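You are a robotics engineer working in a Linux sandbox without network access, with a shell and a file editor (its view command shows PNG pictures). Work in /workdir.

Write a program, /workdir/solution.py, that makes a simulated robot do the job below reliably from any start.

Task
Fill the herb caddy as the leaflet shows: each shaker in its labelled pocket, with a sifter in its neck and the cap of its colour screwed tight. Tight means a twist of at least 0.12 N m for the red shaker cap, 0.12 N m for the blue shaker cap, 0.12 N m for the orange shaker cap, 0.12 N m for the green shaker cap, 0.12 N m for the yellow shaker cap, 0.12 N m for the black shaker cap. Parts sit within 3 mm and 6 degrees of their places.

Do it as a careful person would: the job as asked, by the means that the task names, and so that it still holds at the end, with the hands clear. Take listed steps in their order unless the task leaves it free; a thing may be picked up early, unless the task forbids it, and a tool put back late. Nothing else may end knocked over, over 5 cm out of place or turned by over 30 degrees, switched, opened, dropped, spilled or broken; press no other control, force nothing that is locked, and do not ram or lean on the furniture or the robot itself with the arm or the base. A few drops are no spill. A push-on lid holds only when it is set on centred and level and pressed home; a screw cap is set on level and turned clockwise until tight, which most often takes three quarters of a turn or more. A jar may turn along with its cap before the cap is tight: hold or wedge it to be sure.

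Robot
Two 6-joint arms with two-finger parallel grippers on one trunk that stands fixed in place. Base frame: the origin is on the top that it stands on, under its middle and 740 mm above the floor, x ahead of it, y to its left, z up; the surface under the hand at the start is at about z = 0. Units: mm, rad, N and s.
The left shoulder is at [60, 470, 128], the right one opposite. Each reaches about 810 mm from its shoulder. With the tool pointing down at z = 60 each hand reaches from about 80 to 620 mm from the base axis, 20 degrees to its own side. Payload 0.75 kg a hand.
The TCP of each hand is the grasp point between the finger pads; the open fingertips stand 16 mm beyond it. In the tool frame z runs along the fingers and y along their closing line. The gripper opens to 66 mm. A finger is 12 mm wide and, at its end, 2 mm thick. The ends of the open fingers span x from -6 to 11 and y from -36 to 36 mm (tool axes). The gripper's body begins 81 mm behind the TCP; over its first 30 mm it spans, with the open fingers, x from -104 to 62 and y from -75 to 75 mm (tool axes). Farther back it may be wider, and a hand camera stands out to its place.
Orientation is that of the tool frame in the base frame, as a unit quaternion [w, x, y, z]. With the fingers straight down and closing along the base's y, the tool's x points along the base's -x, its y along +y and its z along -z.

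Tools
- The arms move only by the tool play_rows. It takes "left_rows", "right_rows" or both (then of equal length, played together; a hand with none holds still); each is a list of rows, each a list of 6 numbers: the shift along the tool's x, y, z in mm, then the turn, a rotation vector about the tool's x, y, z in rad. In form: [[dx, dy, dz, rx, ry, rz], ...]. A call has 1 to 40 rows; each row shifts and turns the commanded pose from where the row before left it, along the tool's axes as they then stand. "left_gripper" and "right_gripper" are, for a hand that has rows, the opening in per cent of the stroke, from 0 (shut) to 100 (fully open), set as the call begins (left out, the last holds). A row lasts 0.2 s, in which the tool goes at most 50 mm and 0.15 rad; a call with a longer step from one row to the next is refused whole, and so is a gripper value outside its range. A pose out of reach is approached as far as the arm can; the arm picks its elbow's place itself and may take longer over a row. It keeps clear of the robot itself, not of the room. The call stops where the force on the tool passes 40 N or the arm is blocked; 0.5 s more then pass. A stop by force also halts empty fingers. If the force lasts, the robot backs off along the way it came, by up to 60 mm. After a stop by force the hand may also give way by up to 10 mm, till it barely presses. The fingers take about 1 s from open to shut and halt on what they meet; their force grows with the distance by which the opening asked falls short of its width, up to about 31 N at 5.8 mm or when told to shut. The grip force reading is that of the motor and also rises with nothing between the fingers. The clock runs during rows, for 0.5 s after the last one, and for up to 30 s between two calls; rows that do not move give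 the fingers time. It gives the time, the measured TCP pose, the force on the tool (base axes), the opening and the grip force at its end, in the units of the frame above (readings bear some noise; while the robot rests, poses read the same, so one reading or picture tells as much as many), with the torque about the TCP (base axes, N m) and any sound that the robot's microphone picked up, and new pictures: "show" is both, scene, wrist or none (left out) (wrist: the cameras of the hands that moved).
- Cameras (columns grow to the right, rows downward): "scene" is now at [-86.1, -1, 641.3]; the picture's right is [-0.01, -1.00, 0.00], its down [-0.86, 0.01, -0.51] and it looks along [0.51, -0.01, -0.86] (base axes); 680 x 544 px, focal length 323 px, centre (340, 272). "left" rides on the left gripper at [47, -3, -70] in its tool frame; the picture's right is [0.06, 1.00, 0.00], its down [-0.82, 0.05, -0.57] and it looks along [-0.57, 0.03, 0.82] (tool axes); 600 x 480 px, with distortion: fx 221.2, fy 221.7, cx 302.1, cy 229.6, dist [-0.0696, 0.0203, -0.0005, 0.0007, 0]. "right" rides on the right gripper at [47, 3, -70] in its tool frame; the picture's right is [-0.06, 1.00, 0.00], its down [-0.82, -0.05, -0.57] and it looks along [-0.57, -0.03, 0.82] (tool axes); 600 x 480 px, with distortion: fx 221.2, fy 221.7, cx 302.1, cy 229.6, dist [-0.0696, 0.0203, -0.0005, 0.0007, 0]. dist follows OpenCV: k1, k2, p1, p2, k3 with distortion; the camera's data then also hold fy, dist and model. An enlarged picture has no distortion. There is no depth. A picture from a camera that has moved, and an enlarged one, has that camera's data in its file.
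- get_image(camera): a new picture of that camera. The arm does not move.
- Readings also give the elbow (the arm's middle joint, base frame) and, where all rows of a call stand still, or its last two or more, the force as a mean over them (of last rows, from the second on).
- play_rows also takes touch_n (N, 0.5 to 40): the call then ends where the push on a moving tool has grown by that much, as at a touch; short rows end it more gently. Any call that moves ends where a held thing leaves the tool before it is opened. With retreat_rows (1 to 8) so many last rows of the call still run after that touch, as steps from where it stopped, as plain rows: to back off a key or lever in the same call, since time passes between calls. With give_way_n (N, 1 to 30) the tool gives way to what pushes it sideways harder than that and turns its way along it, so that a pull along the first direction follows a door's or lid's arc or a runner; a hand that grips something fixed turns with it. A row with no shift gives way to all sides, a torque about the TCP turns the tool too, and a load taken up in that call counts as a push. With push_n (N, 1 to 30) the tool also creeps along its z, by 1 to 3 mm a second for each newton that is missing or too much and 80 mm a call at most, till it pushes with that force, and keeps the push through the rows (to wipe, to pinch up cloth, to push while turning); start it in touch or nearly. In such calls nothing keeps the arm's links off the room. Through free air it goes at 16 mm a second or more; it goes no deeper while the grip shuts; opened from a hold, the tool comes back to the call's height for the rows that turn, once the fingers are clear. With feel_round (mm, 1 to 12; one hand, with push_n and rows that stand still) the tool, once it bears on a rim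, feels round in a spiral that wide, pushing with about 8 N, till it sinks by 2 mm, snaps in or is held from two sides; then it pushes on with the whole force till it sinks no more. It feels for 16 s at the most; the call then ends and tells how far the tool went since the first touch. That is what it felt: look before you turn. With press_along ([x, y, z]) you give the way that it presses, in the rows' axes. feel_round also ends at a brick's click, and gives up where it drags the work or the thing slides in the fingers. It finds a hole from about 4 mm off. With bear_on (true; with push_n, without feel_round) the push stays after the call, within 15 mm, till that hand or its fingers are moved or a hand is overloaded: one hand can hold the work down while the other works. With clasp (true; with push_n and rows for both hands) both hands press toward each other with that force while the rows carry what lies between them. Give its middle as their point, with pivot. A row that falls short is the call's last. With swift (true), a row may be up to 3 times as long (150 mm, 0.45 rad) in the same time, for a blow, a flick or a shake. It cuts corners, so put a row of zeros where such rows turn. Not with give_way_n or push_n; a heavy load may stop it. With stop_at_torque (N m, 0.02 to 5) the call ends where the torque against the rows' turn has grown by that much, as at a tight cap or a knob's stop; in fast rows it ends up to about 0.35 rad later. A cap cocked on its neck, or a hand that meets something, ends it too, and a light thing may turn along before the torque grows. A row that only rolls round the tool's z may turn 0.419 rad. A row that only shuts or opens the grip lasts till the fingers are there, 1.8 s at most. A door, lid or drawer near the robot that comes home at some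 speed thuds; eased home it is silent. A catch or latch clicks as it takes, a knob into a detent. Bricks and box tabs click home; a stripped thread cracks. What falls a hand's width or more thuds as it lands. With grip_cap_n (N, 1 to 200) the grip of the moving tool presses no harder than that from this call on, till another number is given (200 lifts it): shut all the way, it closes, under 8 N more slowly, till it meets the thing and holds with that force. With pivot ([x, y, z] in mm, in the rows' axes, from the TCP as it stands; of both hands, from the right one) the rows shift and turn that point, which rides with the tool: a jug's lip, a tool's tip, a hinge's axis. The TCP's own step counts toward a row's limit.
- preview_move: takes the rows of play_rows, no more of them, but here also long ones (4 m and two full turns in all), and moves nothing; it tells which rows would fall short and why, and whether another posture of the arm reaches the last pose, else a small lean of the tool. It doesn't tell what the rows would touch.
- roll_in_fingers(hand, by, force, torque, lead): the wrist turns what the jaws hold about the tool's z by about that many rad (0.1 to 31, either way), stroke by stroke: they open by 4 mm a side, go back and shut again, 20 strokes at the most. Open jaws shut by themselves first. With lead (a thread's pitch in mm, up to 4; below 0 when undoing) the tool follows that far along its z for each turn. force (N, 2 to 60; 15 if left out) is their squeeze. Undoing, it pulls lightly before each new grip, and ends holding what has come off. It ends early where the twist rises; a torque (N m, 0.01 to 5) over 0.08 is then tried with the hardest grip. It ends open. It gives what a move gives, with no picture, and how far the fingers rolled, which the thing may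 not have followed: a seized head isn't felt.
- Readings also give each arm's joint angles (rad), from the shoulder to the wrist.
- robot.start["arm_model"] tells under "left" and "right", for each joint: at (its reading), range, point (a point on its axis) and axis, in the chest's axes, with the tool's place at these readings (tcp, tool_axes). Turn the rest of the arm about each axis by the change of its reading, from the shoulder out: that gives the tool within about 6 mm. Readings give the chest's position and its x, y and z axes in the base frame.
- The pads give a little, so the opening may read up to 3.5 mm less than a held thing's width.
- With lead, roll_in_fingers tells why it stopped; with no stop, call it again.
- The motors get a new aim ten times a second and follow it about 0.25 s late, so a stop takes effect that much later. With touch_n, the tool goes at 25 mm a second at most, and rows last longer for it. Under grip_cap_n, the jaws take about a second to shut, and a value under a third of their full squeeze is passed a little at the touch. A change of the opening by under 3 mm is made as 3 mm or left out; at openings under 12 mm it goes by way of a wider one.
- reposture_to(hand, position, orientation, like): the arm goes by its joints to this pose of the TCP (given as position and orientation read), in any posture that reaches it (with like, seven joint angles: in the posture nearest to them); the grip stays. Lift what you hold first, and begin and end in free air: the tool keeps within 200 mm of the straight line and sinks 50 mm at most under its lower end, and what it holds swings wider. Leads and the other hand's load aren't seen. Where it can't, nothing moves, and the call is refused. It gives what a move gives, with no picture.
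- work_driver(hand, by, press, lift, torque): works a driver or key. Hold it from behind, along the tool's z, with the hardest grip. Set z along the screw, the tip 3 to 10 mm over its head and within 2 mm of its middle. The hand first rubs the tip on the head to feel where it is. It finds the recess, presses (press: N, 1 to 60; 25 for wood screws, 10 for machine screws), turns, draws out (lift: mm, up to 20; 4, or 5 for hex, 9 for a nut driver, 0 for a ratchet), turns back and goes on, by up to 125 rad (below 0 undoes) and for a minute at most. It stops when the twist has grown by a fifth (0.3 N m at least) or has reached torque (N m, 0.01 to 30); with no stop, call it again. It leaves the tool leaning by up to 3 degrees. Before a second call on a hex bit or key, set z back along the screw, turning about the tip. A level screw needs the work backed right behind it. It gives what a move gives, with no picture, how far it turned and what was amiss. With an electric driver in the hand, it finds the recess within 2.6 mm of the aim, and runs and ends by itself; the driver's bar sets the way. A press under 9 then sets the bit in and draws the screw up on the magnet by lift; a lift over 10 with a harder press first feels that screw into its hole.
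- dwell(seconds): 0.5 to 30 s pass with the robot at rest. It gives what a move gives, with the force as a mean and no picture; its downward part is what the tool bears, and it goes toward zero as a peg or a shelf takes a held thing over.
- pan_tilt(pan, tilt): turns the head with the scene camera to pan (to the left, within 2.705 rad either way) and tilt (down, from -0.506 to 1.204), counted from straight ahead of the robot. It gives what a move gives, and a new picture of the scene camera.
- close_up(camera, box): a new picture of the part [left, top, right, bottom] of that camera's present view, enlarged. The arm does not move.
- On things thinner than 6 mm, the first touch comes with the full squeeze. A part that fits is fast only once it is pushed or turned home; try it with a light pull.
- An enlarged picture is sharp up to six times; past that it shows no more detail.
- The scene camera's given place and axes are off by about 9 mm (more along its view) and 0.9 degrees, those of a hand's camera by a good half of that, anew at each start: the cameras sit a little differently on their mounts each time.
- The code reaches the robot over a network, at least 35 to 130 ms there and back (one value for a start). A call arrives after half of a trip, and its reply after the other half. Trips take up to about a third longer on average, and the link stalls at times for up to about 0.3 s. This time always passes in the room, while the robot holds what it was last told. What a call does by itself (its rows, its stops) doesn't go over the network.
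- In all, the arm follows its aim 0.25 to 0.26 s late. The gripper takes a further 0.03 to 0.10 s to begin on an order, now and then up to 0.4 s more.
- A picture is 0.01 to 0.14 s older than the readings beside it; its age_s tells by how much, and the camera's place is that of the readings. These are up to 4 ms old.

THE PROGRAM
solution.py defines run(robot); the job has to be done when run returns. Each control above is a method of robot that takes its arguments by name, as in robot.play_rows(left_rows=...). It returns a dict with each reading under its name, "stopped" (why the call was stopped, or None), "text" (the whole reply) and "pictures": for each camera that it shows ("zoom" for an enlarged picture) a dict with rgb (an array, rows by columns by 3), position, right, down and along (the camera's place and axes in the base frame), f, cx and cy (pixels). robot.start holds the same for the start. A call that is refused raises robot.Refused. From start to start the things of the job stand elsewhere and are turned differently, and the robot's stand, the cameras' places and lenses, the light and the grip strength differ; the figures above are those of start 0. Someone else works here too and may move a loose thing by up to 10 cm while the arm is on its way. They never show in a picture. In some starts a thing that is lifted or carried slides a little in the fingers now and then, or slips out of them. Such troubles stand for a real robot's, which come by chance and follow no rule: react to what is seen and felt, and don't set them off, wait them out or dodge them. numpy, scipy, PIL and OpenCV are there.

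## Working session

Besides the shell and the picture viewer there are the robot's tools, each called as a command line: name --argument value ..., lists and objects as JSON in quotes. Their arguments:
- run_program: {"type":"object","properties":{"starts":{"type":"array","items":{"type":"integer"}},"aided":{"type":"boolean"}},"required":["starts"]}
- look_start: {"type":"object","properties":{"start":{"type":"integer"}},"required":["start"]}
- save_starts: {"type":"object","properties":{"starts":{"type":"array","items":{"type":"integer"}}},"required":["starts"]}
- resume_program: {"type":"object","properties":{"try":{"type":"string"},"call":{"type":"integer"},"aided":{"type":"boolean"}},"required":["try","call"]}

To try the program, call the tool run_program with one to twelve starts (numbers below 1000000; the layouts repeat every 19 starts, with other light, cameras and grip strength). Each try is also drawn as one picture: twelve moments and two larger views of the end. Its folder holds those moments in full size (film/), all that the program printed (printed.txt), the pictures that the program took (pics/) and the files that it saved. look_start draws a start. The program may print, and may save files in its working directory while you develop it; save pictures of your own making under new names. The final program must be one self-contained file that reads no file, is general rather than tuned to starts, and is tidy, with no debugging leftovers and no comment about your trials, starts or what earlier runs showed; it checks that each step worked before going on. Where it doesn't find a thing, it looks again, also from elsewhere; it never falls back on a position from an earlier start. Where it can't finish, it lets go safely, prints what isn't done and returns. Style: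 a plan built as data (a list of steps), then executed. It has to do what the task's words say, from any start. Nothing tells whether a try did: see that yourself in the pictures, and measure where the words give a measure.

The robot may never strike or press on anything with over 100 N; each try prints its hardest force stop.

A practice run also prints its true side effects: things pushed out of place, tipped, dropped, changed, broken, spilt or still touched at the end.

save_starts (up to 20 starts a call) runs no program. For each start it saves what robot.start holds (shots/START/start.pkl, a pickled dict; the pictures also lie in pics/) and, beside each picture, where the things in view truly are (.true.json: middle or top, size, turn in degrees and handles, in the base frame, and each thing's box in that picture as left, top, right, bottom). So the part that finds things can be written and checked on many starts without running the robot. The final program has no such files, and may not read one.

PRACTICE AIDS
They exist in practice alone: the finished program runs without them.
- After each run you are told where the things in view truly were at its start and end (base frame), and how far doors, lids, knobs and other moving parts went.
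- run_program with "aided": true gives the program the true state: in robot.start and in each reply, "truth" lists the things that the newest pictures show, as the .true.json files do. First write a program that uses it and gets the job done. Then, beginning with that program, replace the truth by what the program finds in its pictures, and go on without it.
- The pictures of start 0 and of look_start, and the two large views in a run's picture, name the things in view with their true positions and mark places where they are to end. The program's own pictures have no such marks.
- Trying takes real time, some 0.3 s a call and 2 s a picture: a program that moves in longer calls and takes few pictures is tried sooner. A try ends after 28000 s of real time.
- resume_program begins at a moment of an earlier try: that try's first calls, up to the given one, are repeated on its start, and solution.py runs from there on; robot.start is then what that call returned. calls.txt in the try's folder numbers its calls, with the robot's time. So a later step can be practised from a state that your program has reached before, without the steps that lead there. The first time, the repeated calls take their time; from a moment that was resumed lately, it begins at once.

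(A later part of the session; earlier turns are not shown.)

View /workdir/pics/m.png

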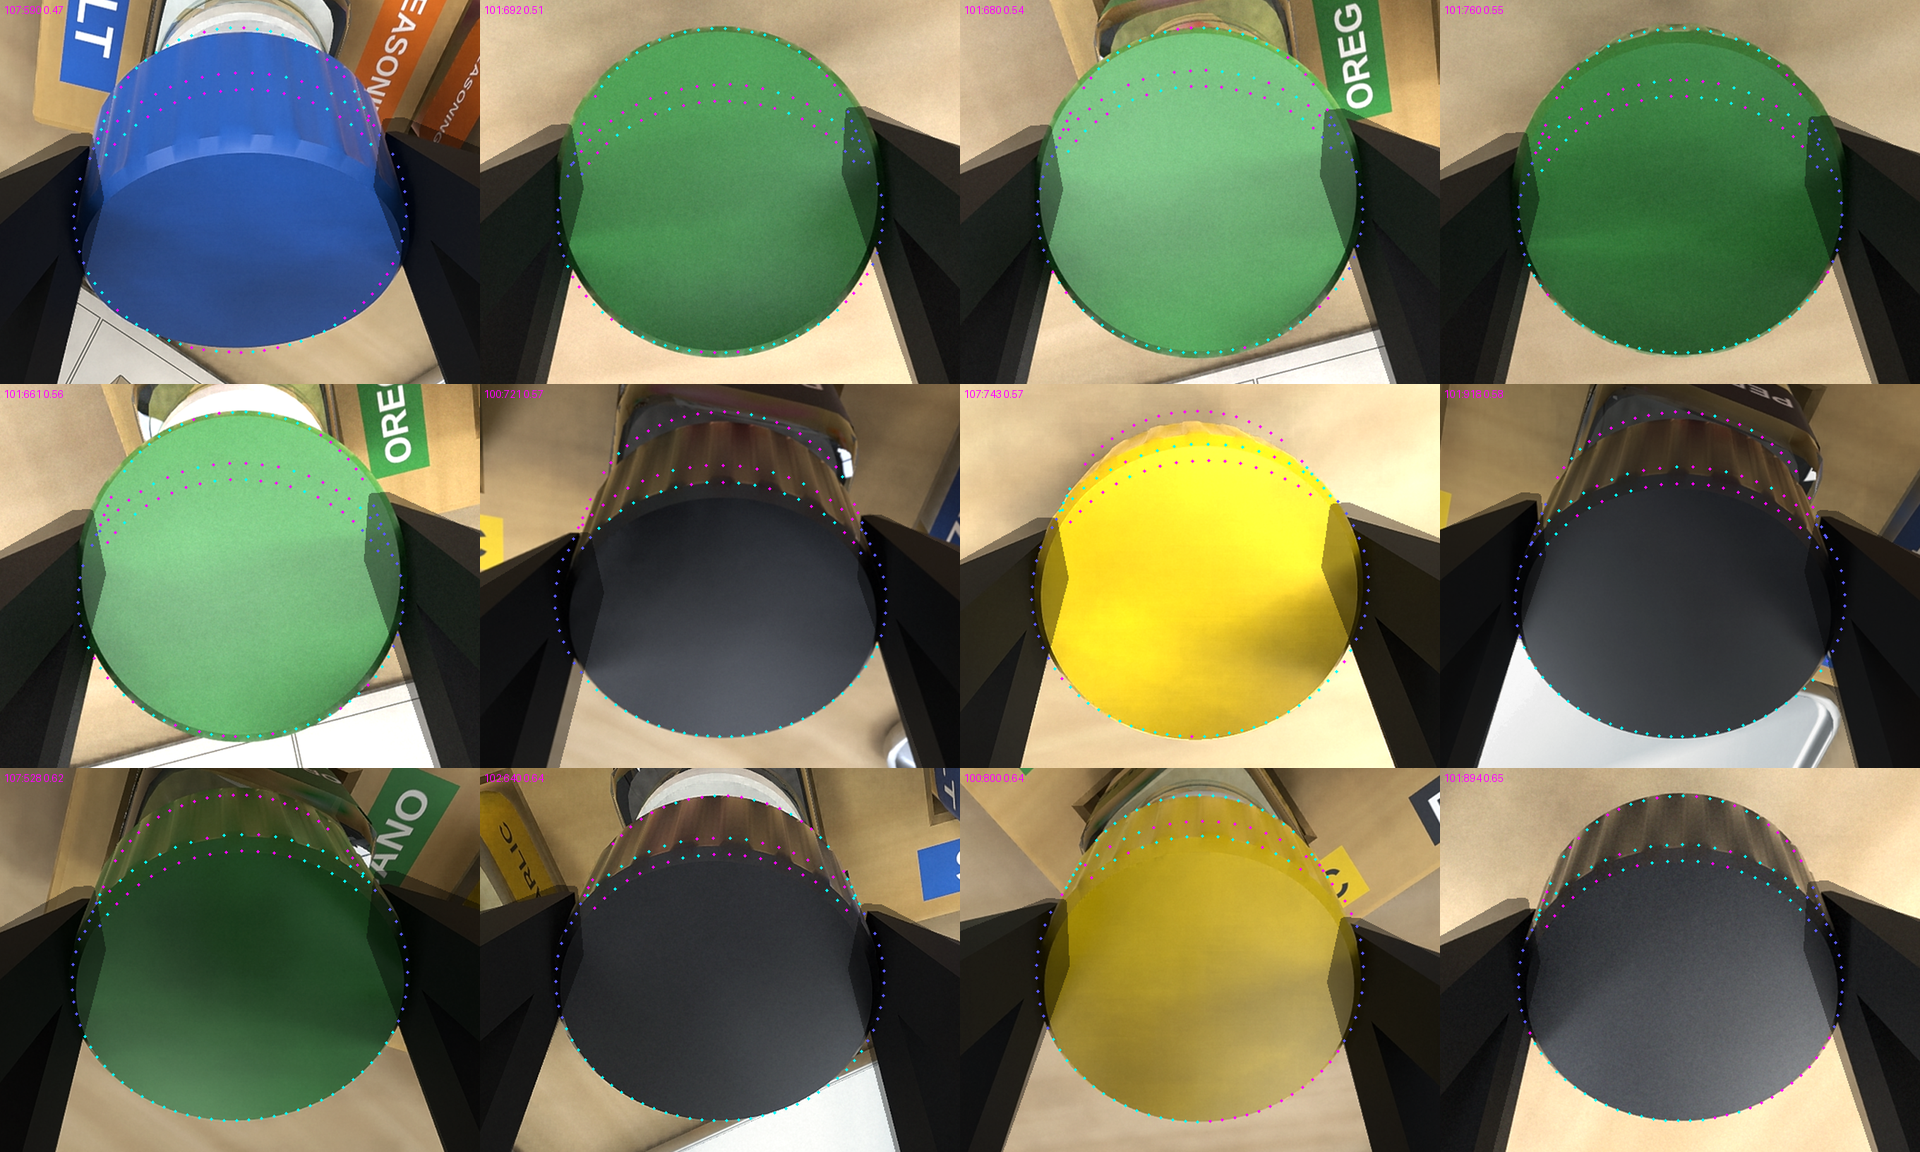

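```bash
cd /workdir && wc -l src/*.py && cat src/p1_geometry.py src/p2_vision.py
```

```text
  147 src/p1_geometry.py
  573 src/p2_vision.py
  336 src/p3_arm.py
  311 src/p4_bench.py
  240 src/p5_work.py
  311 src/p6_job.py
 1918 total
"""Fills the herb caddy as its leaflet shows: shakers, then sifters, then caps.

Lengths are in mm and angles in rad.  A pose is a 4 x 4 matrix.  The world frame is the
base frame as the scene camera sees it; both arms are calibrated to it on the caddy's labels.
"""
import copy
from collections import namedtuple

import cv2
import numpy as np
from scipy.optimize import least_squares
from scipy.spatial.transform import Rotation

# ------------------------------------------------------------------ the things

# The leaflet's view from above: each pocket's middle in the caddy's frame.
POCKETS = {"green": (-76, 48), "red": (0, 48), "orange": (76, 48),
           "yellow": (-76, -34), "black": (0, -34), "blue": (76, -34)}
CADDY_HALF, CADDY_TOP, POCKET_FLOOR = np.array([120.0, 85.0]), 34.0, 12.0
LABEL_HALF, LABEL_SHIFT = np.array([28.0, 8.0]), np.array([0.0, -38.0])
SHAKER_HALF, SHAKER_TOP, SHAKER_CORNER, BAND = 21.15, 74.0, 7.2, (26.4, 52.4)
HERB_HALF, HERB_CORNER, HERB_FOOT, HERB_TOP = 18.6, 7.5, 4.5, 55.4
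SIFTER_RADIUS, SIFTER_TOP, SIFTER_BEVEL = 17.8, 14.0, 1.1
HOLE_RADIUS, HOLE_RING, PLATE, PLUG_RADIUS, PLUG_BORE, PLUG_TOP = 2.0, 8.43, 2.0, 14.0, 12.4, 6.0
CAP_RADIUS, CAP_BORE, CAP_TOP, CAP_BEVEL, THREAD_PITCH = 21.9, 19.5, 22.4, 1.5, 4.0
# How high a sifter's foot stands in its shaker; a cap meets the thread at the same height.
NECK = 68.0


class Trouble(Exception):
    """A step cannot be finished."""


# ------------------------------------------------------------------ geometry

UP = np.array([0.0, 0.0, 1.0])
DOWN = np.diag([-1.0, 1.0, -1.0])


def turn(vector):
    return Rotation.from_rotvec(vector).as_matrix()


def turn_of(rotation):
    return Rotation.from_matrix(rotation).as_rotvec()


def pose(rotation=None, place=(0, 0, 0)):
    T = np.eye(4)
    if rotation is not None:
        T[:3, :3] = rotation
    T[:3, 3] = place
    return T


def inverse(T):
    return pose(T[:3, :3].T, -T[:3, :3].T @ T[:3, 3])


def carried(T, points):
    return np.asarray(points, float) @ T[:3, :3].T + T[:3, 3]


def nudge(step):
    """The pose given by a shift and a rotation vector."""
    return pose(turn(step[3:]), step[:3])


def nudge_of(T):
    return np.r_[T[:3, 3], turn_of(T[:3, :3])]


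def shifted(T, by):
    return pose(None, by) @ T


def raised(T, z):
    """The same pose, at this height at least."""
    return shifted(T, max(z - T[2, 3], 0) * UP)


def way_between(T, target):
    """The shift and the turn, in world axes, that lead from one pose to another."""
    return np.r_[target[:3, 3] - T[:3, 3], turn_of(target[:3, :3] @ T[:3, :3].T)]


def standing(place, yaw=0.0):
    """The pose of an upright thing whose foot is at this place."""
    return pose(turn(yaw * UP), place)


def pointing_down(place, yaw):
    """A vertical tool pose; its camera looks along the heading yaw."""
    return pose(turn(yaw * UP) @ DOWN, place)


def yaw_of(T):
    """The heading of a thing, or of a tool that points down."""
    return float(np.arctan2(-T[0, 1], T[1, 1]))


def tilt_of(T):
    return float(np.arccos(np.clip(abs(T[2, 2]), 0, 1)))


def slant_of(T):
    """How far a thing is from upright; pi when it is upside down."""
    return float(np.arccos(np.clip(T[2, 2], -1, 1)))


def about(point, rotation):
    """The motion that turns things round a point."""
    return pose(rotation, point - rotation @ point)


def wrapped(angle, period=2 * np.pi):
    return (angle + period / 2) % period - period / 2


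def heading(angle):
    """Level unit vectors for one angle or for many."""
    angle = np.asarray(angle, float)
    return np.stack([np.cos(angle), np.sin(angle), 0 * angle], -1)


def bearing(vector):
    return float(np.arctan2(vector[1], vector[0]))


def apart(a, b):
    """The level distance between places."""
    return np.linalg.norm(np.asarray(a)[..., :2] - np.asarray(b)[..., :2], axis=-1)


def at_height(flat, z):
    flat = np.asarray(flat, float)[..., :2]
    return np.concatenate([flat, np.full(flat.shape[:-1] + (1,), z)], -1)


def grid(xs, ys):
    return np.stack(np.meshgrid(xs, ys, indexing="ij"), -1).astype(float)


def ramp(value, low, high):
    return np.clip((value - low) / (high - low), 0, 1)


# ------------------------------------------------------------------ pictures

TABLE_RGB = np.array([200.0, 175.0, 135.0])
# hue, its tolerance, least saturation
TINTS = {"red": (0, 10, 0.42), "orange": (25, 7, 0.58), "yellow": (51, 7, 0.55),
         "green": (128, 26, 0.25), "blue": (218, 16, 0.42)}


def hsv_of(rgb):
    flat = np.ascontiguousarray(rgb, np.float32).reshape(1, -1, 3) / 255
    return np.moveaxis(cv2.cvtColor(flat, cv2.COLOR_RGB2HSV).reshape(np.shape(rgb)), -1, 0)


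def likeness(kind, rgb):
    """How much each colour is of a kind, from 0 to 1."""
    if kind == "any":
        return np.ones(np.shape(rgb)[:-1])
    if kind.startswith("not "):
        return 1 - likeness(kind[4:], rgb)
    hue, saturation, value = hsv_of(rgb)

    def near(middle, tolerance):
        return ramp(-np.abs(wrapped(hue - middle, 360)), -1.6 * tolerance, -0.8 * tolerance)

    if kind == "black":
        return ramp(-value, -0.5, -0.4) * ramp(-saturation * value, -0.13, -0.09)
    if kind == "white":
        return ramp(-saturation, -0.25, -0.15) * ramp(value, 0.2, 0.3)
    if kind == "table":
        return np.maximum(likeness("wood", rgb), ramp(value, 0.86, 0.92) * ramp(-saturation, -0.3, -0.2))
    if kind == "wood":
        return (near(38, 11) * ramp(saturation, 0.13, 0.2) * ramp(-saturation, -0.72, -0.62)
                * ramp(value, 0.25, 0.35))
    middle, tolerance, least = TINTS[kind]
    return near(middle, tolerance) * ramp(saturation, least - 0.05, least + 0.08) * ramp(value, 0.1, 0.16)


def meeting(inner, outer, within, beyond):
    """How well the colours on the two sides of an edge are of the kinds expected there."""
    if inner in ("dark", "bright"):
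        rise = np.log((beyond.mean(-1) + 8) / (within.mean(-1) + 8))
        return ramp(rise if inner == "dark" else -rise, 0.05, 0.3)
    return likeness(inner, within) * likeness(outer, beyond)


def balanced(rgb, gains=(1, 1, 1)):
    """A picture times its gains, in which overexposed wood and orange have their red back."""
    red, green, blue = np.moveaxis(np.asarray(rgb, np.float32) * np.asarray(gains, np.float32), -1, 0)
    hue = np.where(blue > 0.55 * green, 40, np.where(green - blue < 0.72 * (red - blue), 27, 60))
    restored = np.maximum(red, blue + (green - blue) * 60 / hue).astype(np.float32)
    return np.stack([np.where(rgb[..., 0] >= 244, restored, red), green, blue], -1)


def balance_of(rgb):
    """The gains that give the wood in a picture its standard colour; None if little wood shows."""
    some = balanced(rgb[::4, ::4])
    hue, saturation, value = hsv_of(some)
    wood = (hue > 20) & (hue < 70) & (saturation > 0.1) & (saturation < 0.55) & (value > 0.3) & (some[..., 1] < 250)
    return TABLE_RGB / np.median(some[wood], 0) if wood.mean() > 0.06 else None


def camera_pose(picture):
    u, _, v = np.linalg.svd(np.array([picture["right"], picture["down"], picture["along"]], float).T)
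    return pose(u @ v, picture["position"])


class View:
    """A colour-balanced picture, its camera's pose, and a mask of what is known to be in the way."""

    def __init__(self, picture, camera, gains):
        self.image = balanced(picture["rgb"], gains)
        glare = ramp(picture["rgb"].min(2, keepdims=True).astype(np.float32), 205, 240)
        self.image += glare * (self.image.max(2, keepdims=True) - self.image)
        self.focal = np.array([picture["f"], picture.get("fy", picture["f"])], float)
        self.centre = np.array([picture["cx"], picture["cy"]], float) - 0.5
        self.distortion = picture.get("dist")
        self.camera = camera
        self.size = np.array(self.image.shape[1::-1])
        self.clear = np.ones(self.image.shape[:2], np.float32)
        self.maps = {}

    def pixels_of(self, local):
        """Pixels of points given in the camera's frame."""
        flat = local[..., :2] / np.maximum(local[..., 2:], 1.0)
        if self.distortion is not None:
            k1, k2, p1, p2, k3 = self.distortion
            x, y = np.moveaxis(np.clip(flat, -4, 4), -1, 0)
            r2 = np.minimum(x * x + y * y, 4.5)
            k = 1 + r2 * (k1 + r2 * (k2 + r2 * k3))
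            flat = np.stack([x * k + 2 * p1 * x * y + p2 * (r2 + 2 * x * x),
                             y * k + p1 * (r2 + 2 * y * y) + 2 * p2 * x * y], -1)
        return np.clip(flat * self.focal + self.centre, -20000, 20000)

    def pixels(self, points):
        return self.pixels_of(carried(inverse(self.camera), points))

    def sample(self, pixels, image=None):
        image = self.image if image is None else image
        flat = pixels.reshape(-1, 2).astype(np.float32)
        rows = np.vstack([flat, np.zeros((512 - len(flat) % 512, 2), np.float32)]).reshape(-1, 512, 2)
        values = cv2.remap(image, rows, None, cv2.INTER_LINEAR, borderMode=cv2.BORDER_CONSTANT)
        return values.reshape((-1,) + image.shape[2:])[:len(flat)].reshape(pixels.shape[:-1] + image.shape[2:])

    def share(self, kind, points):
        """How much the picture shows this kind of colour at each point."""
        if kind not in self.maps:
            self.maps[kind] = likeness(kind, cv2.GaussianBlur(self.image, (0, 0), 0.7)).astype(np.float32)
        pixels = self.pixels(points)
        return self.sample(pixels, self.maps[kind]) * self.sample(pixels, self.clear)

    def shows(self, points):
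        return self.sample(self.pixels(points), self.clear) > 0.99

    def without(self, bodies):
        """The same view with convex bodies, each given by points, masked."""
        view = copy.copy(self)
        view.clear = self.clear.copy()
        for points in bodies:
            local = carried(inverse(self.camera), points)
            if local[:, 2].min() > 3:
                hull = cv2.convexHull(np.round(self.pixels_of(local)).astype(np.int32))
                cv2.fillConvexPoly(view.clear, hull, 0)
                cv2.polylines(view.clear, [hull], True, 0, 5)
        return view

    def box_round(self, points):
        """The part of the picture that holds these points, as close_up takes it."""
        pixels = self.pixels(points).reshape(-1, 2)
        low, high = np.clip(pixels.min(0), 0, self.size - 20), np.clip(pixels.max(0), 20, self.size)
        return [int(low[0]), int(low[1]), int(np.ceil(high[0])), int(np.ceil(high[1]))]


# ------------------------------------------------------------------ outlines

# Points on an edge, its direction there, a direction to its outer side, the colours on both sides,
# and how many pixels from the edge these are read at least.
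Edge = namedtuple("Edge", "points along out inner outer margin", defaults=[1.5])


def circle(radius, z, count=40):
    out = heading(np.arange(count) * 2 * np.pi / count)
    return radius * out + z * UP, out


def rounded_square(half, corner, z):
    """Points round a square with round corners, and their outward normals."""
    straight = half - corner
    bend = heading(np.radians([15, 35, 55, 75]))
    side = np.array([[half, y, 0] for y in np.linspace(-straight, straight, 11)])
    points = np.vstack([side, [straight, straight, 0] + corner * bend])
    out = np.vstack([np.tile([1.0, 0, 0], (len(side), 1)), bend])
    quarters = [turn(k * np.pi / 2 * UP).T for k in range(4)]
    return np.vstack([points @ q for q in quarters]) + z * UP, np.vstack([out @ q for q in quarters])


def facing(points, out, eye):
    """The cosine between a wall's normal and the way to the eye."""
    way = eye - points
    return np.sum(out * way, 1) / np.linalg.norm(way, axis=1)


def flanks(points, out, eye, heights, inner, outer):
    """The two upright edges along which a wall of this cross-section ends for the eye."""
    across = np.cross(UP, eye) / max(np.hypot(*eye[:2]), 1e-6)
    way = points[:, :2] - eye[:2]
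    angle = np.arctan2(way @ across[:2], way @ -eye[:2] / max(np.hypot(*eye[:2]), 1e-6))
    if np.ptp(angle) > 2.2:
        return []
    ends = [angle.argmin(), angle.argmax()]
    return [Edge(at_height(points[i], 0) + np.outer(heights, UP), np.tile(UP, (len(heights), 1)),
                 np.tile(out[i], (len(heights), 1)), inner, outer) for i in ends]


def caddy_outline(eye, colour=None):
    edges = []
    for name, pocket in POCKETS.items():
        rim = ([(x, s * LABEL_HALF[1], 0, s) for s in (-1, 1) for x in np.linspace(-26, 26, 14)]
               + [(s * LABEL_HALF[0], y, s, 0) for s in (-1, 1) for y in np.linspace(-6, 6, 6)])
        rim = np.array(rim, float)
        out = at_height(rim[:, 2:], 0)
        edges.append(Edge(at_height(rim[:, :2] + pocket + LABEL_SHIFT, CADDY_TOP),
                          np.cross(UP, out), out, name, "wood", 2.0))
    return edges


def shaker_outline(eye, colour):
    """The band's edges where it faces the eye, and the herbs: their top from above, their foot from the side."""
    sides = ("dark", "bright") if colour == "black" else (colour, "not " + colour)
    points, out = rounded_square(SHAKER_HALF, SHAKER_CORNER, 0)
    along = np.cross(UP, out)
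    edges = flanks(points, out, eye, np.linspace(BAND[0] + 3, BAND[1] - 3, 8), *sides)
    for z, way in zip(BAND, (-UP, UP)):
        seen = facing(points + z * UP, out, eye) > 0.1
        edges.append(Edge(points[seen] + z * UP, along[seen], np.tile(way, (seen.sum(), 1)), *sides))
    if eye[2] - HERB_TOP < 0.6 * np.hypot(*eye[:2]):
        points = rounded_square(HERB_HALF, HERB_CORNER, HERB_FOOT)[0]
        seen = facing(points, out, eye) * np.sign(eye[2] - HERB_FOOT) > 0.1
        sides = ("dark", "bright") if colour == "black" else ("any", "any")
        return [*edges, *flanks(points, out, eye, np.linspace(HERB_FOOT + 3, BAND[0] - 3, 6), *sides),
                Edge(points[seen], along[seen], np.tile(-UP, (seen.sum(), 1)), *sides)]
    seen = np.abs(facing(points + BAND[1] * UP, out, eye) + 0.14) < 0.14
    edges.append(Edge(points[seen] + BAND[1] * UP, along[seen], out[seen], "dark", "bright"))
    points, out = rounded_square(HERB_HALF, HERB_CORNER, HERB_TOP)
    seen = facing(points, out, eye) > -0.25
    return edges + [Edge(points[seen], along[seen], out[seen], "bright", "dark")]


def ring(radius, z, count, seen, rise, inner, outer):
    """The part of a circle that `seen` picks by its points and normals; `rise` tips its outer side up."""
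    points, out = circle(radius, z, count)
    picked = seen(points, out)
    return Edge(points[picked], np.cross(UP, out[picked]), out[picked] + rise * UP, inner, outer)


def rim_outline(eye, radius, top, bevel, inner, outer, count):
    """A disc's bevelled rim: its silhouette, and the bevel's lower edge where the wall faces the eye."""
    if eye[2] < top:
        return [ring(radius - bevel / 2, top - bevel / 4, count, lambda *wall: facing(*wall, eye) > 0.05, 1, inner, outer)]
< truncated lines 374-455 >
...edge.inner, edge.outer, colours[:, at - side], colours[:, at + side])
             * clear[:, at - side] * clear[:, at + side]
             * (change[:, at] >= change[:, at - 1]) * (change[:, at] >= change[:, at + 1]))
    jump = np.linalg.norm(colours[:, at + side] - colours[:, at - side], axis=2)
    score = merit * np.minimum(jump, 50) * (1 - 0.5 * (offsets[at] / (span + step)) ** 2)
    best, rows = score.argmax(1), np.arange(len(points))
    peak = at[best][:, None] + np.arange(-2, 3)
    weight = change[rows[:, None], peak] ** 2 + 1e-6
    offset = np.sum(weight * offsets[peak], 1) / weight.sum(1)
    found = (merit[rows, best] > 0.25) & (jump[rows, best] > 10)
    middle = len(offsets) // 2
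    visible = clear[:, middle - side] & clear[:, middle + side]
    return here + offset[:, None] * normal, normal, found, visible, np.full(len(points), scale)


def fit_outline(view, kind, colour, guess, doubt, reaches):
    """Fits a thing's pose to its edges, looking for them ever nearer to where they are expected.

    doubt gives how far the pose may lie from the guess, as a nudge in the thing's own frame.
    """
    T, prior = guess, np.diag(1 / np.asarray(doubt, float) ** 2)
    for reach in reaches:
        edges = KINDS[kind].outline(carried(inverse(T), view.camera[:3, 3]), colour)
        traces = [(edge.points,) + trace(view, T, edge, reach) for edge in edges if len(edge.points)]
        points, target, normal, found, visible, scale = (np.concatenate(part) for part in zip(*traces))
        if found.sum() < 8:
            return Fit(guess, 0.0, 0, np.zeros((6, 6)))

        def misses(at):
            return np.sum((target - view.pixels(carried(at, points))) * normal, 1)

        for _ in range(3):
            miss = misses(T)
            steps = np.diag([0.02] * 3 + [0.0004] * 3)
            slope = np.stack([(miss - misses(T @ nudge(step))) / step.sum() for step in steps], 1)
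            noise = np.maximum(0.4, 0.12 * scale)
            spread = max(1.0, 1.2 * np.median(np.abs(miss / noise)[found]))
            weight = found / (1 + (miss / noise / spread / 2.5) ** 2) ** 2 / (noise * spread) ** 2
            weight *= min(1.0, 40 / found.sum())
            firmness = slope.T @ (slope * weight[:, None])
            pull = prior @ nudge_of(inverse(guess) @ T)
            T = T @ nudge(np.linalg.solve(firmness + prior, slope.T @ (weight * miss) - pull))
    good = found & (np.abs(misses(T)) < np.maximum(0.9, 0.45 * scale))
    return Fit(T, good.sum() / max(visible.sum(), good.sum(), 1), int(good.sum()), firmness)


# ------------------------------------------------------------------ finding things

def peaks(score, places, least, spacing, most):
    """The indices of the best scores that lie at least `spacing` apart."""
    order = np.argsort(-score, axis=None)[:4000]
    order = order[score.ravel()[order] > least]
    flat, chosen = places.reshape(-1, places.shape[-1]), []
    while len(order) and len(chosen) < most:
        chosen.append(order[0])
        order = order[np.hypot(*(flat[order, :2] - flat[order[0], :2]).T) > spacing]
    return chosen


def spot_caddy(view, colour, low, high, foot):
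    """Rough poses of the caddy: where labels of the right colours lie in bare wood."""
    cell, border = 2, 70
    places = grid(np.arange(low[0] - cell * border, high[0] + cell * border, cell),
                  np.arange(low[1] - cell * border, high[1] + cell * border, cell))
    maps = {kind: cv2.blur(view.share(kind, at_height(places, foot + CADDY_TOP)), (3, 3)) for kind in (*POCKETS, "wood")}
    inner = places[border:-border, border:-border]

    def layer(kind, offset):
        i, j = border + np.round(offset / cell).astype(int)
        return maps[kind][i:i + inner.shape[0], j:j + inner.shape[1]]

    yaws = np.radians(np.arange(0, 360, 4))
    scores = []
    for yaw in yaws:
        rotation, score = turn(yaw * UP)[:2, :2], 0
        for name, pocket in POCKETS.items():
            for x in (-22, 0, 22):
                middle = pocket + LABEL_SHIFT + [x, 0]
                ink = sum(layer(name, rotation @ (middle + [0, y])) for y in (-5, 5))
                wood = np.minimum(*(layer("wood", rotation @ (middle + [0, y])) for y in (-11, 11)))
                score = score + ink * (0.2 + wood)
        scores.append(score)
    best, score = np.argmax(scores, 0), np.max(scores, 0)
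    return [standing(at_height(inner.reshape(-1, 2)[i], foot), yaws[best.ravel()[i]])
            for i in peaks(score, inner, max(2.0, 0.6 * score.max()), 30, 3)]


def spot_shaker(view, colour, low, high, foot):
    """Rough poses of a shaker: where its band shows on the faces that are turned to the camera."""
    places = at_height(grid(np.arange(low[0], high[0], 3), np.arange(low[1], high[1], 3)).reshape(-1, 2), foot)
    way = view.camera[:3, 3] - places
    front = places + SHAKER_HALF * heading(np.arctan2(way[:, 1], way[:, 0]))
    places = places[sum(view.share(colour, front + z * UP) for z in (BAND[0] + 4, BAND[1] - 4)) > 1]
    if not len(places):
        return []
    yaws = np.radians(np.arange(0, 90, 10))
    points, out = (part[::2] for part in rounded_square(SHAKER_HALF, SHAKER_CORNER, 0))
    herbs = 0.5 if colour == "black" else -1
    layers = ((BAND[0] - 4, herbs), (BAND[0] + 3, 1), (BAND[1] - 3, 1), (BAND[1] + 5, herbs))
    scores = []
    for yaw in yaws:
        wall, normal = (part @ turn(yaw * UP).T for part in (points, out))
        wall = places[:, None] + wall
        way = view.camera[:3, 3] - wall - np.mean(BAND) * UP
        slant = np.sum(way * normal, 2) / np.linalg.norm(way, axis=2)
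        front, behind = ramp(slant, 0.05, 0.4), slant < 0.1
        band = sum(weight * view.share(colour, wall + z * UP) for z, weight in layers)
        beyond = 1 - view.share("not " + colour, wall + 4 * normal + BAND[1] * UP)
        scores.append(np.sum(band * front, 1) / (front.sum(1) + 1) / (2 + max(2 * herbs, 0))
                      - np.sum(beyond * behind, 1) / (behind.sum(1) + 1))
    best, score = np.argmax(scores, 0), np.max(scores, 0)
    return [standing(places[i], yaws[best[i]] + twist) for i in peaks(score, places, 0.2, 6, 8) for twist in (0, np.pi / 4)]


def spot_sifter(view, colour, low, high, foot):
    """Rough poses of sifters: where the pattern of holes shows in white."""
    cell, half = 0.7, 17
    places = grid(np.arange(low[0] - 12, high[0] + 12, cell), np.arange(low[1] - 12, high[1] + 12, cell))
    points = at_height(places, foot + SIFTER_TOP)
    rgb = cv2.GaussianBlur(view.sample(view.pixels(points)), (0, 0), 0.6)
    plate = cv2.medianBlur(np.clip(0.8 * rgb, 0, 255).astype(np.uint8), 13)
    spots = np.minimum(np.linalg.norm(0.8 * rgb - plate, axis=2), 40).astype(np.float32)
    patch = grid(*[cell * np.arange(-half, half + 1)] * 2)
    yaws = np.radians(np.arange(0, 60, 7.5))
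    scores = []
    for yaw in yaws:
        holes = np.vstack([np.zeros(3), HOLE_RING * heading(yaw + np.arange(6) * np.pi / 3)])[:, :2]
        pattern = 1 - ramp(np.linalg.norm(patch[:, :, None] - holes, axis=3).min(2), 1.3, 3.0)
        scores.append(cv2.matchTemplate(spots, pattern.astype(np.float32), cv2.TM_CCOEFF_NORMED))
    inner = np.s_[half:-half, half:-half]
    white = cv2.blur(view.share("white", points), (2 * half, 2 * half))[inner]
    best, score = np.argmax(scores, 0), np.max(scores, 0) * ramp(white, 0.3, 0.55)
    return [standing(at_height(places[inner].reshape(-1, 2)[i], foot), yaws[best.ravel()[i]])
            for i in peaks(score, places[inner], 0.5, 25, 12)]


def spot_cap(view, colour, low, high, foot):
    """Rough poses of a cap: where a disc of its colour ends on the side away from the camera."""
    places = at_height(grid(np.arange(low[0], high[0], 2), np.arange(low[1], high[1], 2)).reshape(-1, 2), foot)
    places = places[view.share(colour, places + CAP_TOP * UP) > 0.5]
    if not len(places):
        return []
    disc = np.vstack([circle(18, CAP_TOP, 16)[0], circle(9, CAP_TOP, 6)[0]])
    away = places - view.camera[:3, 3]
    beyond = 26 * heading(np.arctan2(away[:, 1], away[:, 0])[:, None] + np.radians(np.arange(-100, 101, 20)))
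    score = (view.share(colour, places[:, None] + disc).mean(1)
             - view.share(colour, places[:, None] + beyond + CAP_TOP * UP).mean(1))
    return [standing(places[i]) for i in peaks(score, places, 0.5, 25, 4)]


SPOTTERS = {"caddy": spot_caddy, "shaker": spot_shaker, "sifter": spot_sifter, "cap": spot_cap}
LEAST_SEEN = {"caddy": 0.45, "shaker": 0.48, "sifter": 0.6, "cap": 0.45}
CLEARLY_SEEN = {"shaker": 0.62, "sifter": 0.85, "cap": 0.65}
# A thing that slants by more than this has fallen over.
LEANING = 0.45


def find(view, kind, colour, low, high, doubt, foot=2.0, guess=None):
    """Fits of the things of this kind that stand between two corners, the clearest first.

    A guess is tried as well, and gives the height and the tilt that the fits are drawn to.
    """
    reaches = (1.5, 1.2, 1, 0.8) if kind == "sifter" else (5, 4, 3, 2, 1.2, 0.8)
    roughs = [] if guess is not None and slant_of(guess) > LEANING else SPOTTERS[kind](view, colour, low, high, foot)
    if guess is not None:
        roughs = [guess] + [like(guess, rough, KINDS[kind].symmetry) for rough in roughs]
    fits = [fit_outline(view, kind, colour, rough, doubt, reaches) for rough in roughs]
    return sorted((fit for fit in fits if fit.seen >= LEAST_SEEN[kind] and fit.count >= 20), key=clarity, reverse=True)


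def clarity(fit):
    return fit.seen * np.sqrt(fit.count)


def backing(fit):
    return fit.seen * fit.count


def like(guess, rough, symmetry):
    """The guess, moved to a rough place and turned to the nearest match of its heading."""
    twist = wrapped(yaw_of(rough) - yaw_of(guess), symmetry) if symmetry else 0.0
    return pose(guess[:3, :3] @ turn(twist * UP), at_height(rough[:3, 3], guess[2, 3]))


def find_near(view, kind, colour, guess, within, doubt):
    """The clearest fit of a thing that is thought to be within some mm of a pose, or None."""
    place = guess[:3, 3]
    fits = find(view, kind, colour, place[:2] - within, place[:2] + within, doubt, place[2], guess)
    return fits[0] if fits else None


# ------------------------------------------------------------------ things that have fallen over

SLANTS = {"shaker": (20, 45, 70, 90, 110), "sifter": (25, 55, 90, 125, 155, 180), "cap": (25, 55, 90, 125, 155, 180)}


def middle_of(kind, T):
    return carried(T, KINDS[kind].top / 2 * UP)


def bottom_of(kind, T):
    return carried(T, body_of(kind))[:, 2].min()


def resting(kind, rotation, place, floor):
    """The pose of a thing, so turned, with its middle over a place and its lowest point on a floor."""
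    T = pose(rotation)
    return pose(rotation, at_height(place - middle_of(kind, T), floor - bottom_of(kind, T)))


def agreement(view, kind, colour, T, shifts):
    """How well the picture shows a thing's outline at this pose, for each of some shifts."""
    scores = []
    for edge in KINDS[kind].outline(carried(inverse(T), view.camera[:3, 3]), colour):
        within, beyond = (view.pixels(carried(T, edge.points + side * edge.out) + shifts[:, None]) for side in (-2, 2))
        if len(edge.points):
            within, beyond, clear = view.sample(within), view.sample(beyond), view.sample(within, view.clear)
            jump = ramp(np.linalg.norm(within - beyond, axis=2), 10, 40)
            scores.append(clear * jump * meeting(edge.inner, edge.outer, within, beyond))
    return np.hstack(scores).mean(1)


def likeliest(view, kind, colour, roughs, within, step, count):
    """The rough poses that agree best with the picture, each at its best level shift."""
    shifts = at_height(grid(*[np.arange(-within, within + 0.1, step)] * 2).reshape(-1, 2), 0)
    scores = np.array([agreement(view, kind, colour, T, shifts) for T in roughs])
    return [shifted(roughs[k], shifts[scores[k].argmax()]) for k in np.argsort(-scores.max(1))[:count]]


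def find_tipped(view, kind, colour, guess, within, doubt):
    """As find_near; but where that is not clear, the thing is also sought tipped a little to each side."""
    plain = find_near(view, kind, colour, guess, within, doubt)
    if plain is not None and plain.seen >= CLEARLY_SEEN[kind]:
        return plain
    tips = np.vstack([np.zeros(3)] + [slant * heading(np.arange(8) * np.pi / 4) for slant in (0.17, 0.34)])
    roughs = [guess @ about(KINDS[kind].top / 2 * UP, turn(tip)) for tip in tips]
    best = max((fit_outline(view, kind, colour, rough, (3, 3, 3, 0.1, 0.1, 0.15), (2.5, 2, 1.5, 1.2, 1, 0.8))
                for rough in likeliest(view, kind, colour, roughs, within, within / 6, 6)), key=backing)
    return best if best.seen >= CLEARLY_SEEN[kind] and (plain is None or backing(best) > 1.3 * backing(plain)) else plain


def right_way_round(view, T):
    """A lying shaker's pose, or that pose turned end for end: its herbs reach on from the band to its foot."""
    front = heading(bearing(carried(inverse(T), view.camera[:3, 3])))

    def colours(offsets):
        spots = grid(np.arange(-12, 13, 2), np.mean(BAND) + np.asarray(offsets)).reshape(-1, 2)
        points = carried(T, 16 * front + spots[:, :1] * np.cross(UP, front) + spots[:, 1:] * UP)
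        return np.log(view.sample(view.pixels(points)) + 10)

    def herb_share(side):
        change = colours(side * np.arange(26, 34)) - np.median(colours([-18, -16, 16, 18]), 0)
        return np.mean(ramp(-np.linalg.norm(3 * change - 2 * change.mean(1, keepdims=True), axis=1), -0.4, -0.1))

    return T if herb_share(-1) > herb_share(1) else T @ about(np.mean(BAND) * UP, turn([np.pi, 0, 0]))


def find_fallen(view, kind, colour, low, high, doubt, foot=2.0):
    """Fits of things of this kind that lie or lean between two corners, the best backed first."""
    places = at_height(grid(np.arange(low[0], high[0], 3), np.arange(low[1], high[1], 3)), foot + KINDS[kind].top / 2)
    blots = cv2.blur(view.share(colour or "white", places), (9, 9))
    if kind == "sifter":
        grey = np.log(view.sample(view.pixels(places)).mean(-1) + 10)
        blots *= ramp(cv2.blur(np.abs(cv2.Laplacian(grey, -1)), (7, 7)), 0.0, 0.4)
    fits = []
    for i in peaks(blots, places, 0.3, 25, 8):
        for slant in np.radians(SLANTS[kind]):
            roughs = [resting(kind, turn(yaw * UP) @ turn([0, slant, 0]), places.reshape(-1, 3)[i], foot)
                      for yaw in np.radians(np.arange(0, 360 if np.sin(slant) > 0.1 else 60, 15))]
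            for rough in likeliest(view, kind, colour, roughs, 15, 2.5, 3):
                T = fit_outline(view, kind, colour, rough, doubt, (3, 2.5, 2)).pose
                T = right_way_round(view, T) if kind == "shaker" and slant_of(T) > 0.9 else T
                fits.append(fit_outline(view, kind, colour, T, doubt, (2, 1.5, 1.2, 0.8)))
    return sorted((fit for fit in fits if fit.seen >= 0.58 and fit.count >= 40), key=backing, reverse=True)
```

```bash
cd /workdir && sed -n 220,312p src/p2_vision.py
```

```text
    near = facing(rim, out, eye)
    rim += np.where(facing(rim, out + UP, eye)[:, None] < 0, bevel * (UP - out), 0)
    return [Edge(points[seen], np.cross(UP, out[seen]), way[seen], inner, beyond) for points, seen, way, beyond
            in ((rim, near < 0, out, outer), (rim - bevel / 6 * out, near > 0.08, out - UP, "any"))]


def underside_outline(eye, radius, z, count, inner, outer):
    """The silhouette of a disc's lower edge."""
    side = np.sign(eye[2] - z)
    return ring(radius, z, count, lambda *wall: side * facing(*wall, eye) > 0.05, -1, inner, outer)


def mouth_outline(eye, radius, count):
    """The edge between a hollow's shadow and the bright rim round it, if the eye looks into it."""
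    return ring(radius, 0, count, lambda points, out: points[:, 2] > eye[2], 0, "dark", "bright")


def sifter_outline(eye, colour=None):
    points, out = circle(HOLE_RADIUS, SIFTER_TOP - PLATE * (eye[2] < SIFTER_TOP), 10)
    points = (np.vstack([np.zeros(3), circle(HOLE_RING, 0, 6)[0]])[:, None] + points).reshape(-1, 3)
    out = np.tile(out, (7, 1))
    edges = rim_outline(eye, SIFTER_RADIUS, SIFTER_TOP, SIFTER_BEVEL, "white", "any", 32)
    if eye[2] - SIFTER_TOP > 0.4 * np.hypot(*eye[:2]):
        return [Edge(points, np.cross(UP, out), out, "any", "white"), *edges]
    seen = apart(points + (eye - points) * points[:, 2:] / np.maximum(points[:, 2:] - eye[2], 1), np.zeros(2)) < PLUG_BORE - 1
    return [Edge(points[seen], np.cross(UP, out[seen]), out[seen], "any", "white"), *edges,
            underside_outline(eye, SIFTER_RADIUS, PLUG_TOP, 32, "white", "any"),
            underside_outline(eye, PLUG_RADIUS, 0, 32, "white", "any"), mouth_outline(eye, PLUG_BORE, 32)]


def cap_outline(eye, colour):
    sides = (colour, "not " + colour)
    return [*flanks(*circle(CAP_RADIUS, 0, 72), eye, np.linspace(3, CAP_TOP - 4, 6), *sides),
            underside_outline(eye, CAP_RADIUS, 0, 72, *sides), mouth_outline(eye, CAP_BORE, 48),
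            *rim_outline(eye, CAP_RADIUS, CAP_TOP, CAP_BEVEL, *sides, 72)]


Kind = namedtuple("Kind", "outline top width symmetry")
KINDS = {"caddy": Kind(caddy_outline, CADDY_TOP, 2 * CADDY_HALF[0], 2 * np.pi),
         "shaker": Kind(shaker_outline, SHAKER_TOP, 2 * SHAKER_HALF, np.pi / 2),
         "sifter": Kind(sifter_outline, SIFTER_TOP, 2 * SIFTER_RADIUS, np.pi / 3),
         "cap": Kind(cap_outline, CAP_TOP, 2 * CAP_RADIUS, None)}


def body_of(kind):
    """Points that span a thing, in its own frame."""
    if kind == "caddy":
        return np.vstack([at_height(grid([-1, 1], [-1, 1]).reshape(-1, 2) * CADDY_HALF, z) for z in (0, CADDY_TOP)])
    if kind == "shaker":
        return np.vstack([rounded_square(SHAKER_HALF, SHAKER_CORNER, z)[0] for z in (0, 64)]
                         + [circle(18, SHAKER_TOP, 16)[0]])
    if kind == "sifter":
        return np.vstack([circle(PLUG_RADIUS, 0, 24)[0]] + [circle(SIFTER_RADIUS, z, 24)[0] for z in (PLUG_TOP, SIFTER_TOP)])
    return np.vstack([circle(CAP_RADIUS, z, 24)[0] for z in (0, CAP_TOP)])


# ------------------------------------------------------------------ fitting an outline

# seen: the share of the edge points in view that were found; count: how many that is;
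# firmness: the information that the picture gave on a nudge of the pose.
Fit = namedtuple("Fit", "pose seen count firmness")


def trace(view, T, edge, reach):
    """Looks across an edge, `reach` mm to each side, for where its two colours meet."""
    points = carried(T, edge.points)
    here = view.pixels(points)
    along = view.pixels(points + 0.1 * edge.along @ T[:3, :3].T) - here
    normal = along[:, ::-1] * [1, -1] / (np.linalg.norm(along, axis=1, keepdims=True) + 1e-9)
    normal *= np.sign(np.sum(normal * (view.pixels(points + 0.1 * edge.out @ T[:3, :3].T) - here), 1))[:, None]
    scale = view.focal[0] / max(np.mean(carried(inverse(view.camera), points)[:, 2]), 20.0)
    span = max(reach * scale, 1.5)
    step = max(0.5, span / 24)
    side = int(np.ceil(max(edge.margin, 0.45 * scale) / step))
    half = int(np.ceil(span / step))
    offsets = step * np.arange(-half - side - 2, half + side + 3)
    across = here[:, None] + offsets[None, :, None] * normal[:, None]
    colours, clear = view.sample(across), view.sample(across, view.clear) > 0.99
    change = np.linalg.norm(np.gradient(colours, axis=1), axis=2)
    at = np.arange(side + 2, len(offsets) - side - 2)
    merit = (meeting(edge.inner, edge.outer, colours[:, at - side], colours[:, at + side])
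             * clear[:, at - side] * clear[:, at + side]
             * (change[:, at] >= change[:, at - 1]) * (change[:, at] >= change[:, at + 1]))
    jump = np.linalg.norm(colours[:, at + side] - colours[:, at - side], axis=2)
    score = merit * np.minimum(jump, 50) * (1 - 0.5 * (offsets[at] / (span + step)) ** 2)
    best, rows = score.argmax(1), np.arange(len(points))
    peak = at[best][:, None] + np.arange(-2, 3)
    weight = change[rows[:, None], peak] ** 2 + 1e-6
    offset = np.sum(weight * offsets[peak], 1) / weight.sum(1)
    found = (merit[rows, best] > 0.25) & (jump[rows, best] > 10)
    middle = len(offsets) // 2
    visible = clear[:, middle - side] & clear[:, middle + side]
    return here + offset[:, None] * normal, normal, found, visible, np.full(len(points), scale)
```

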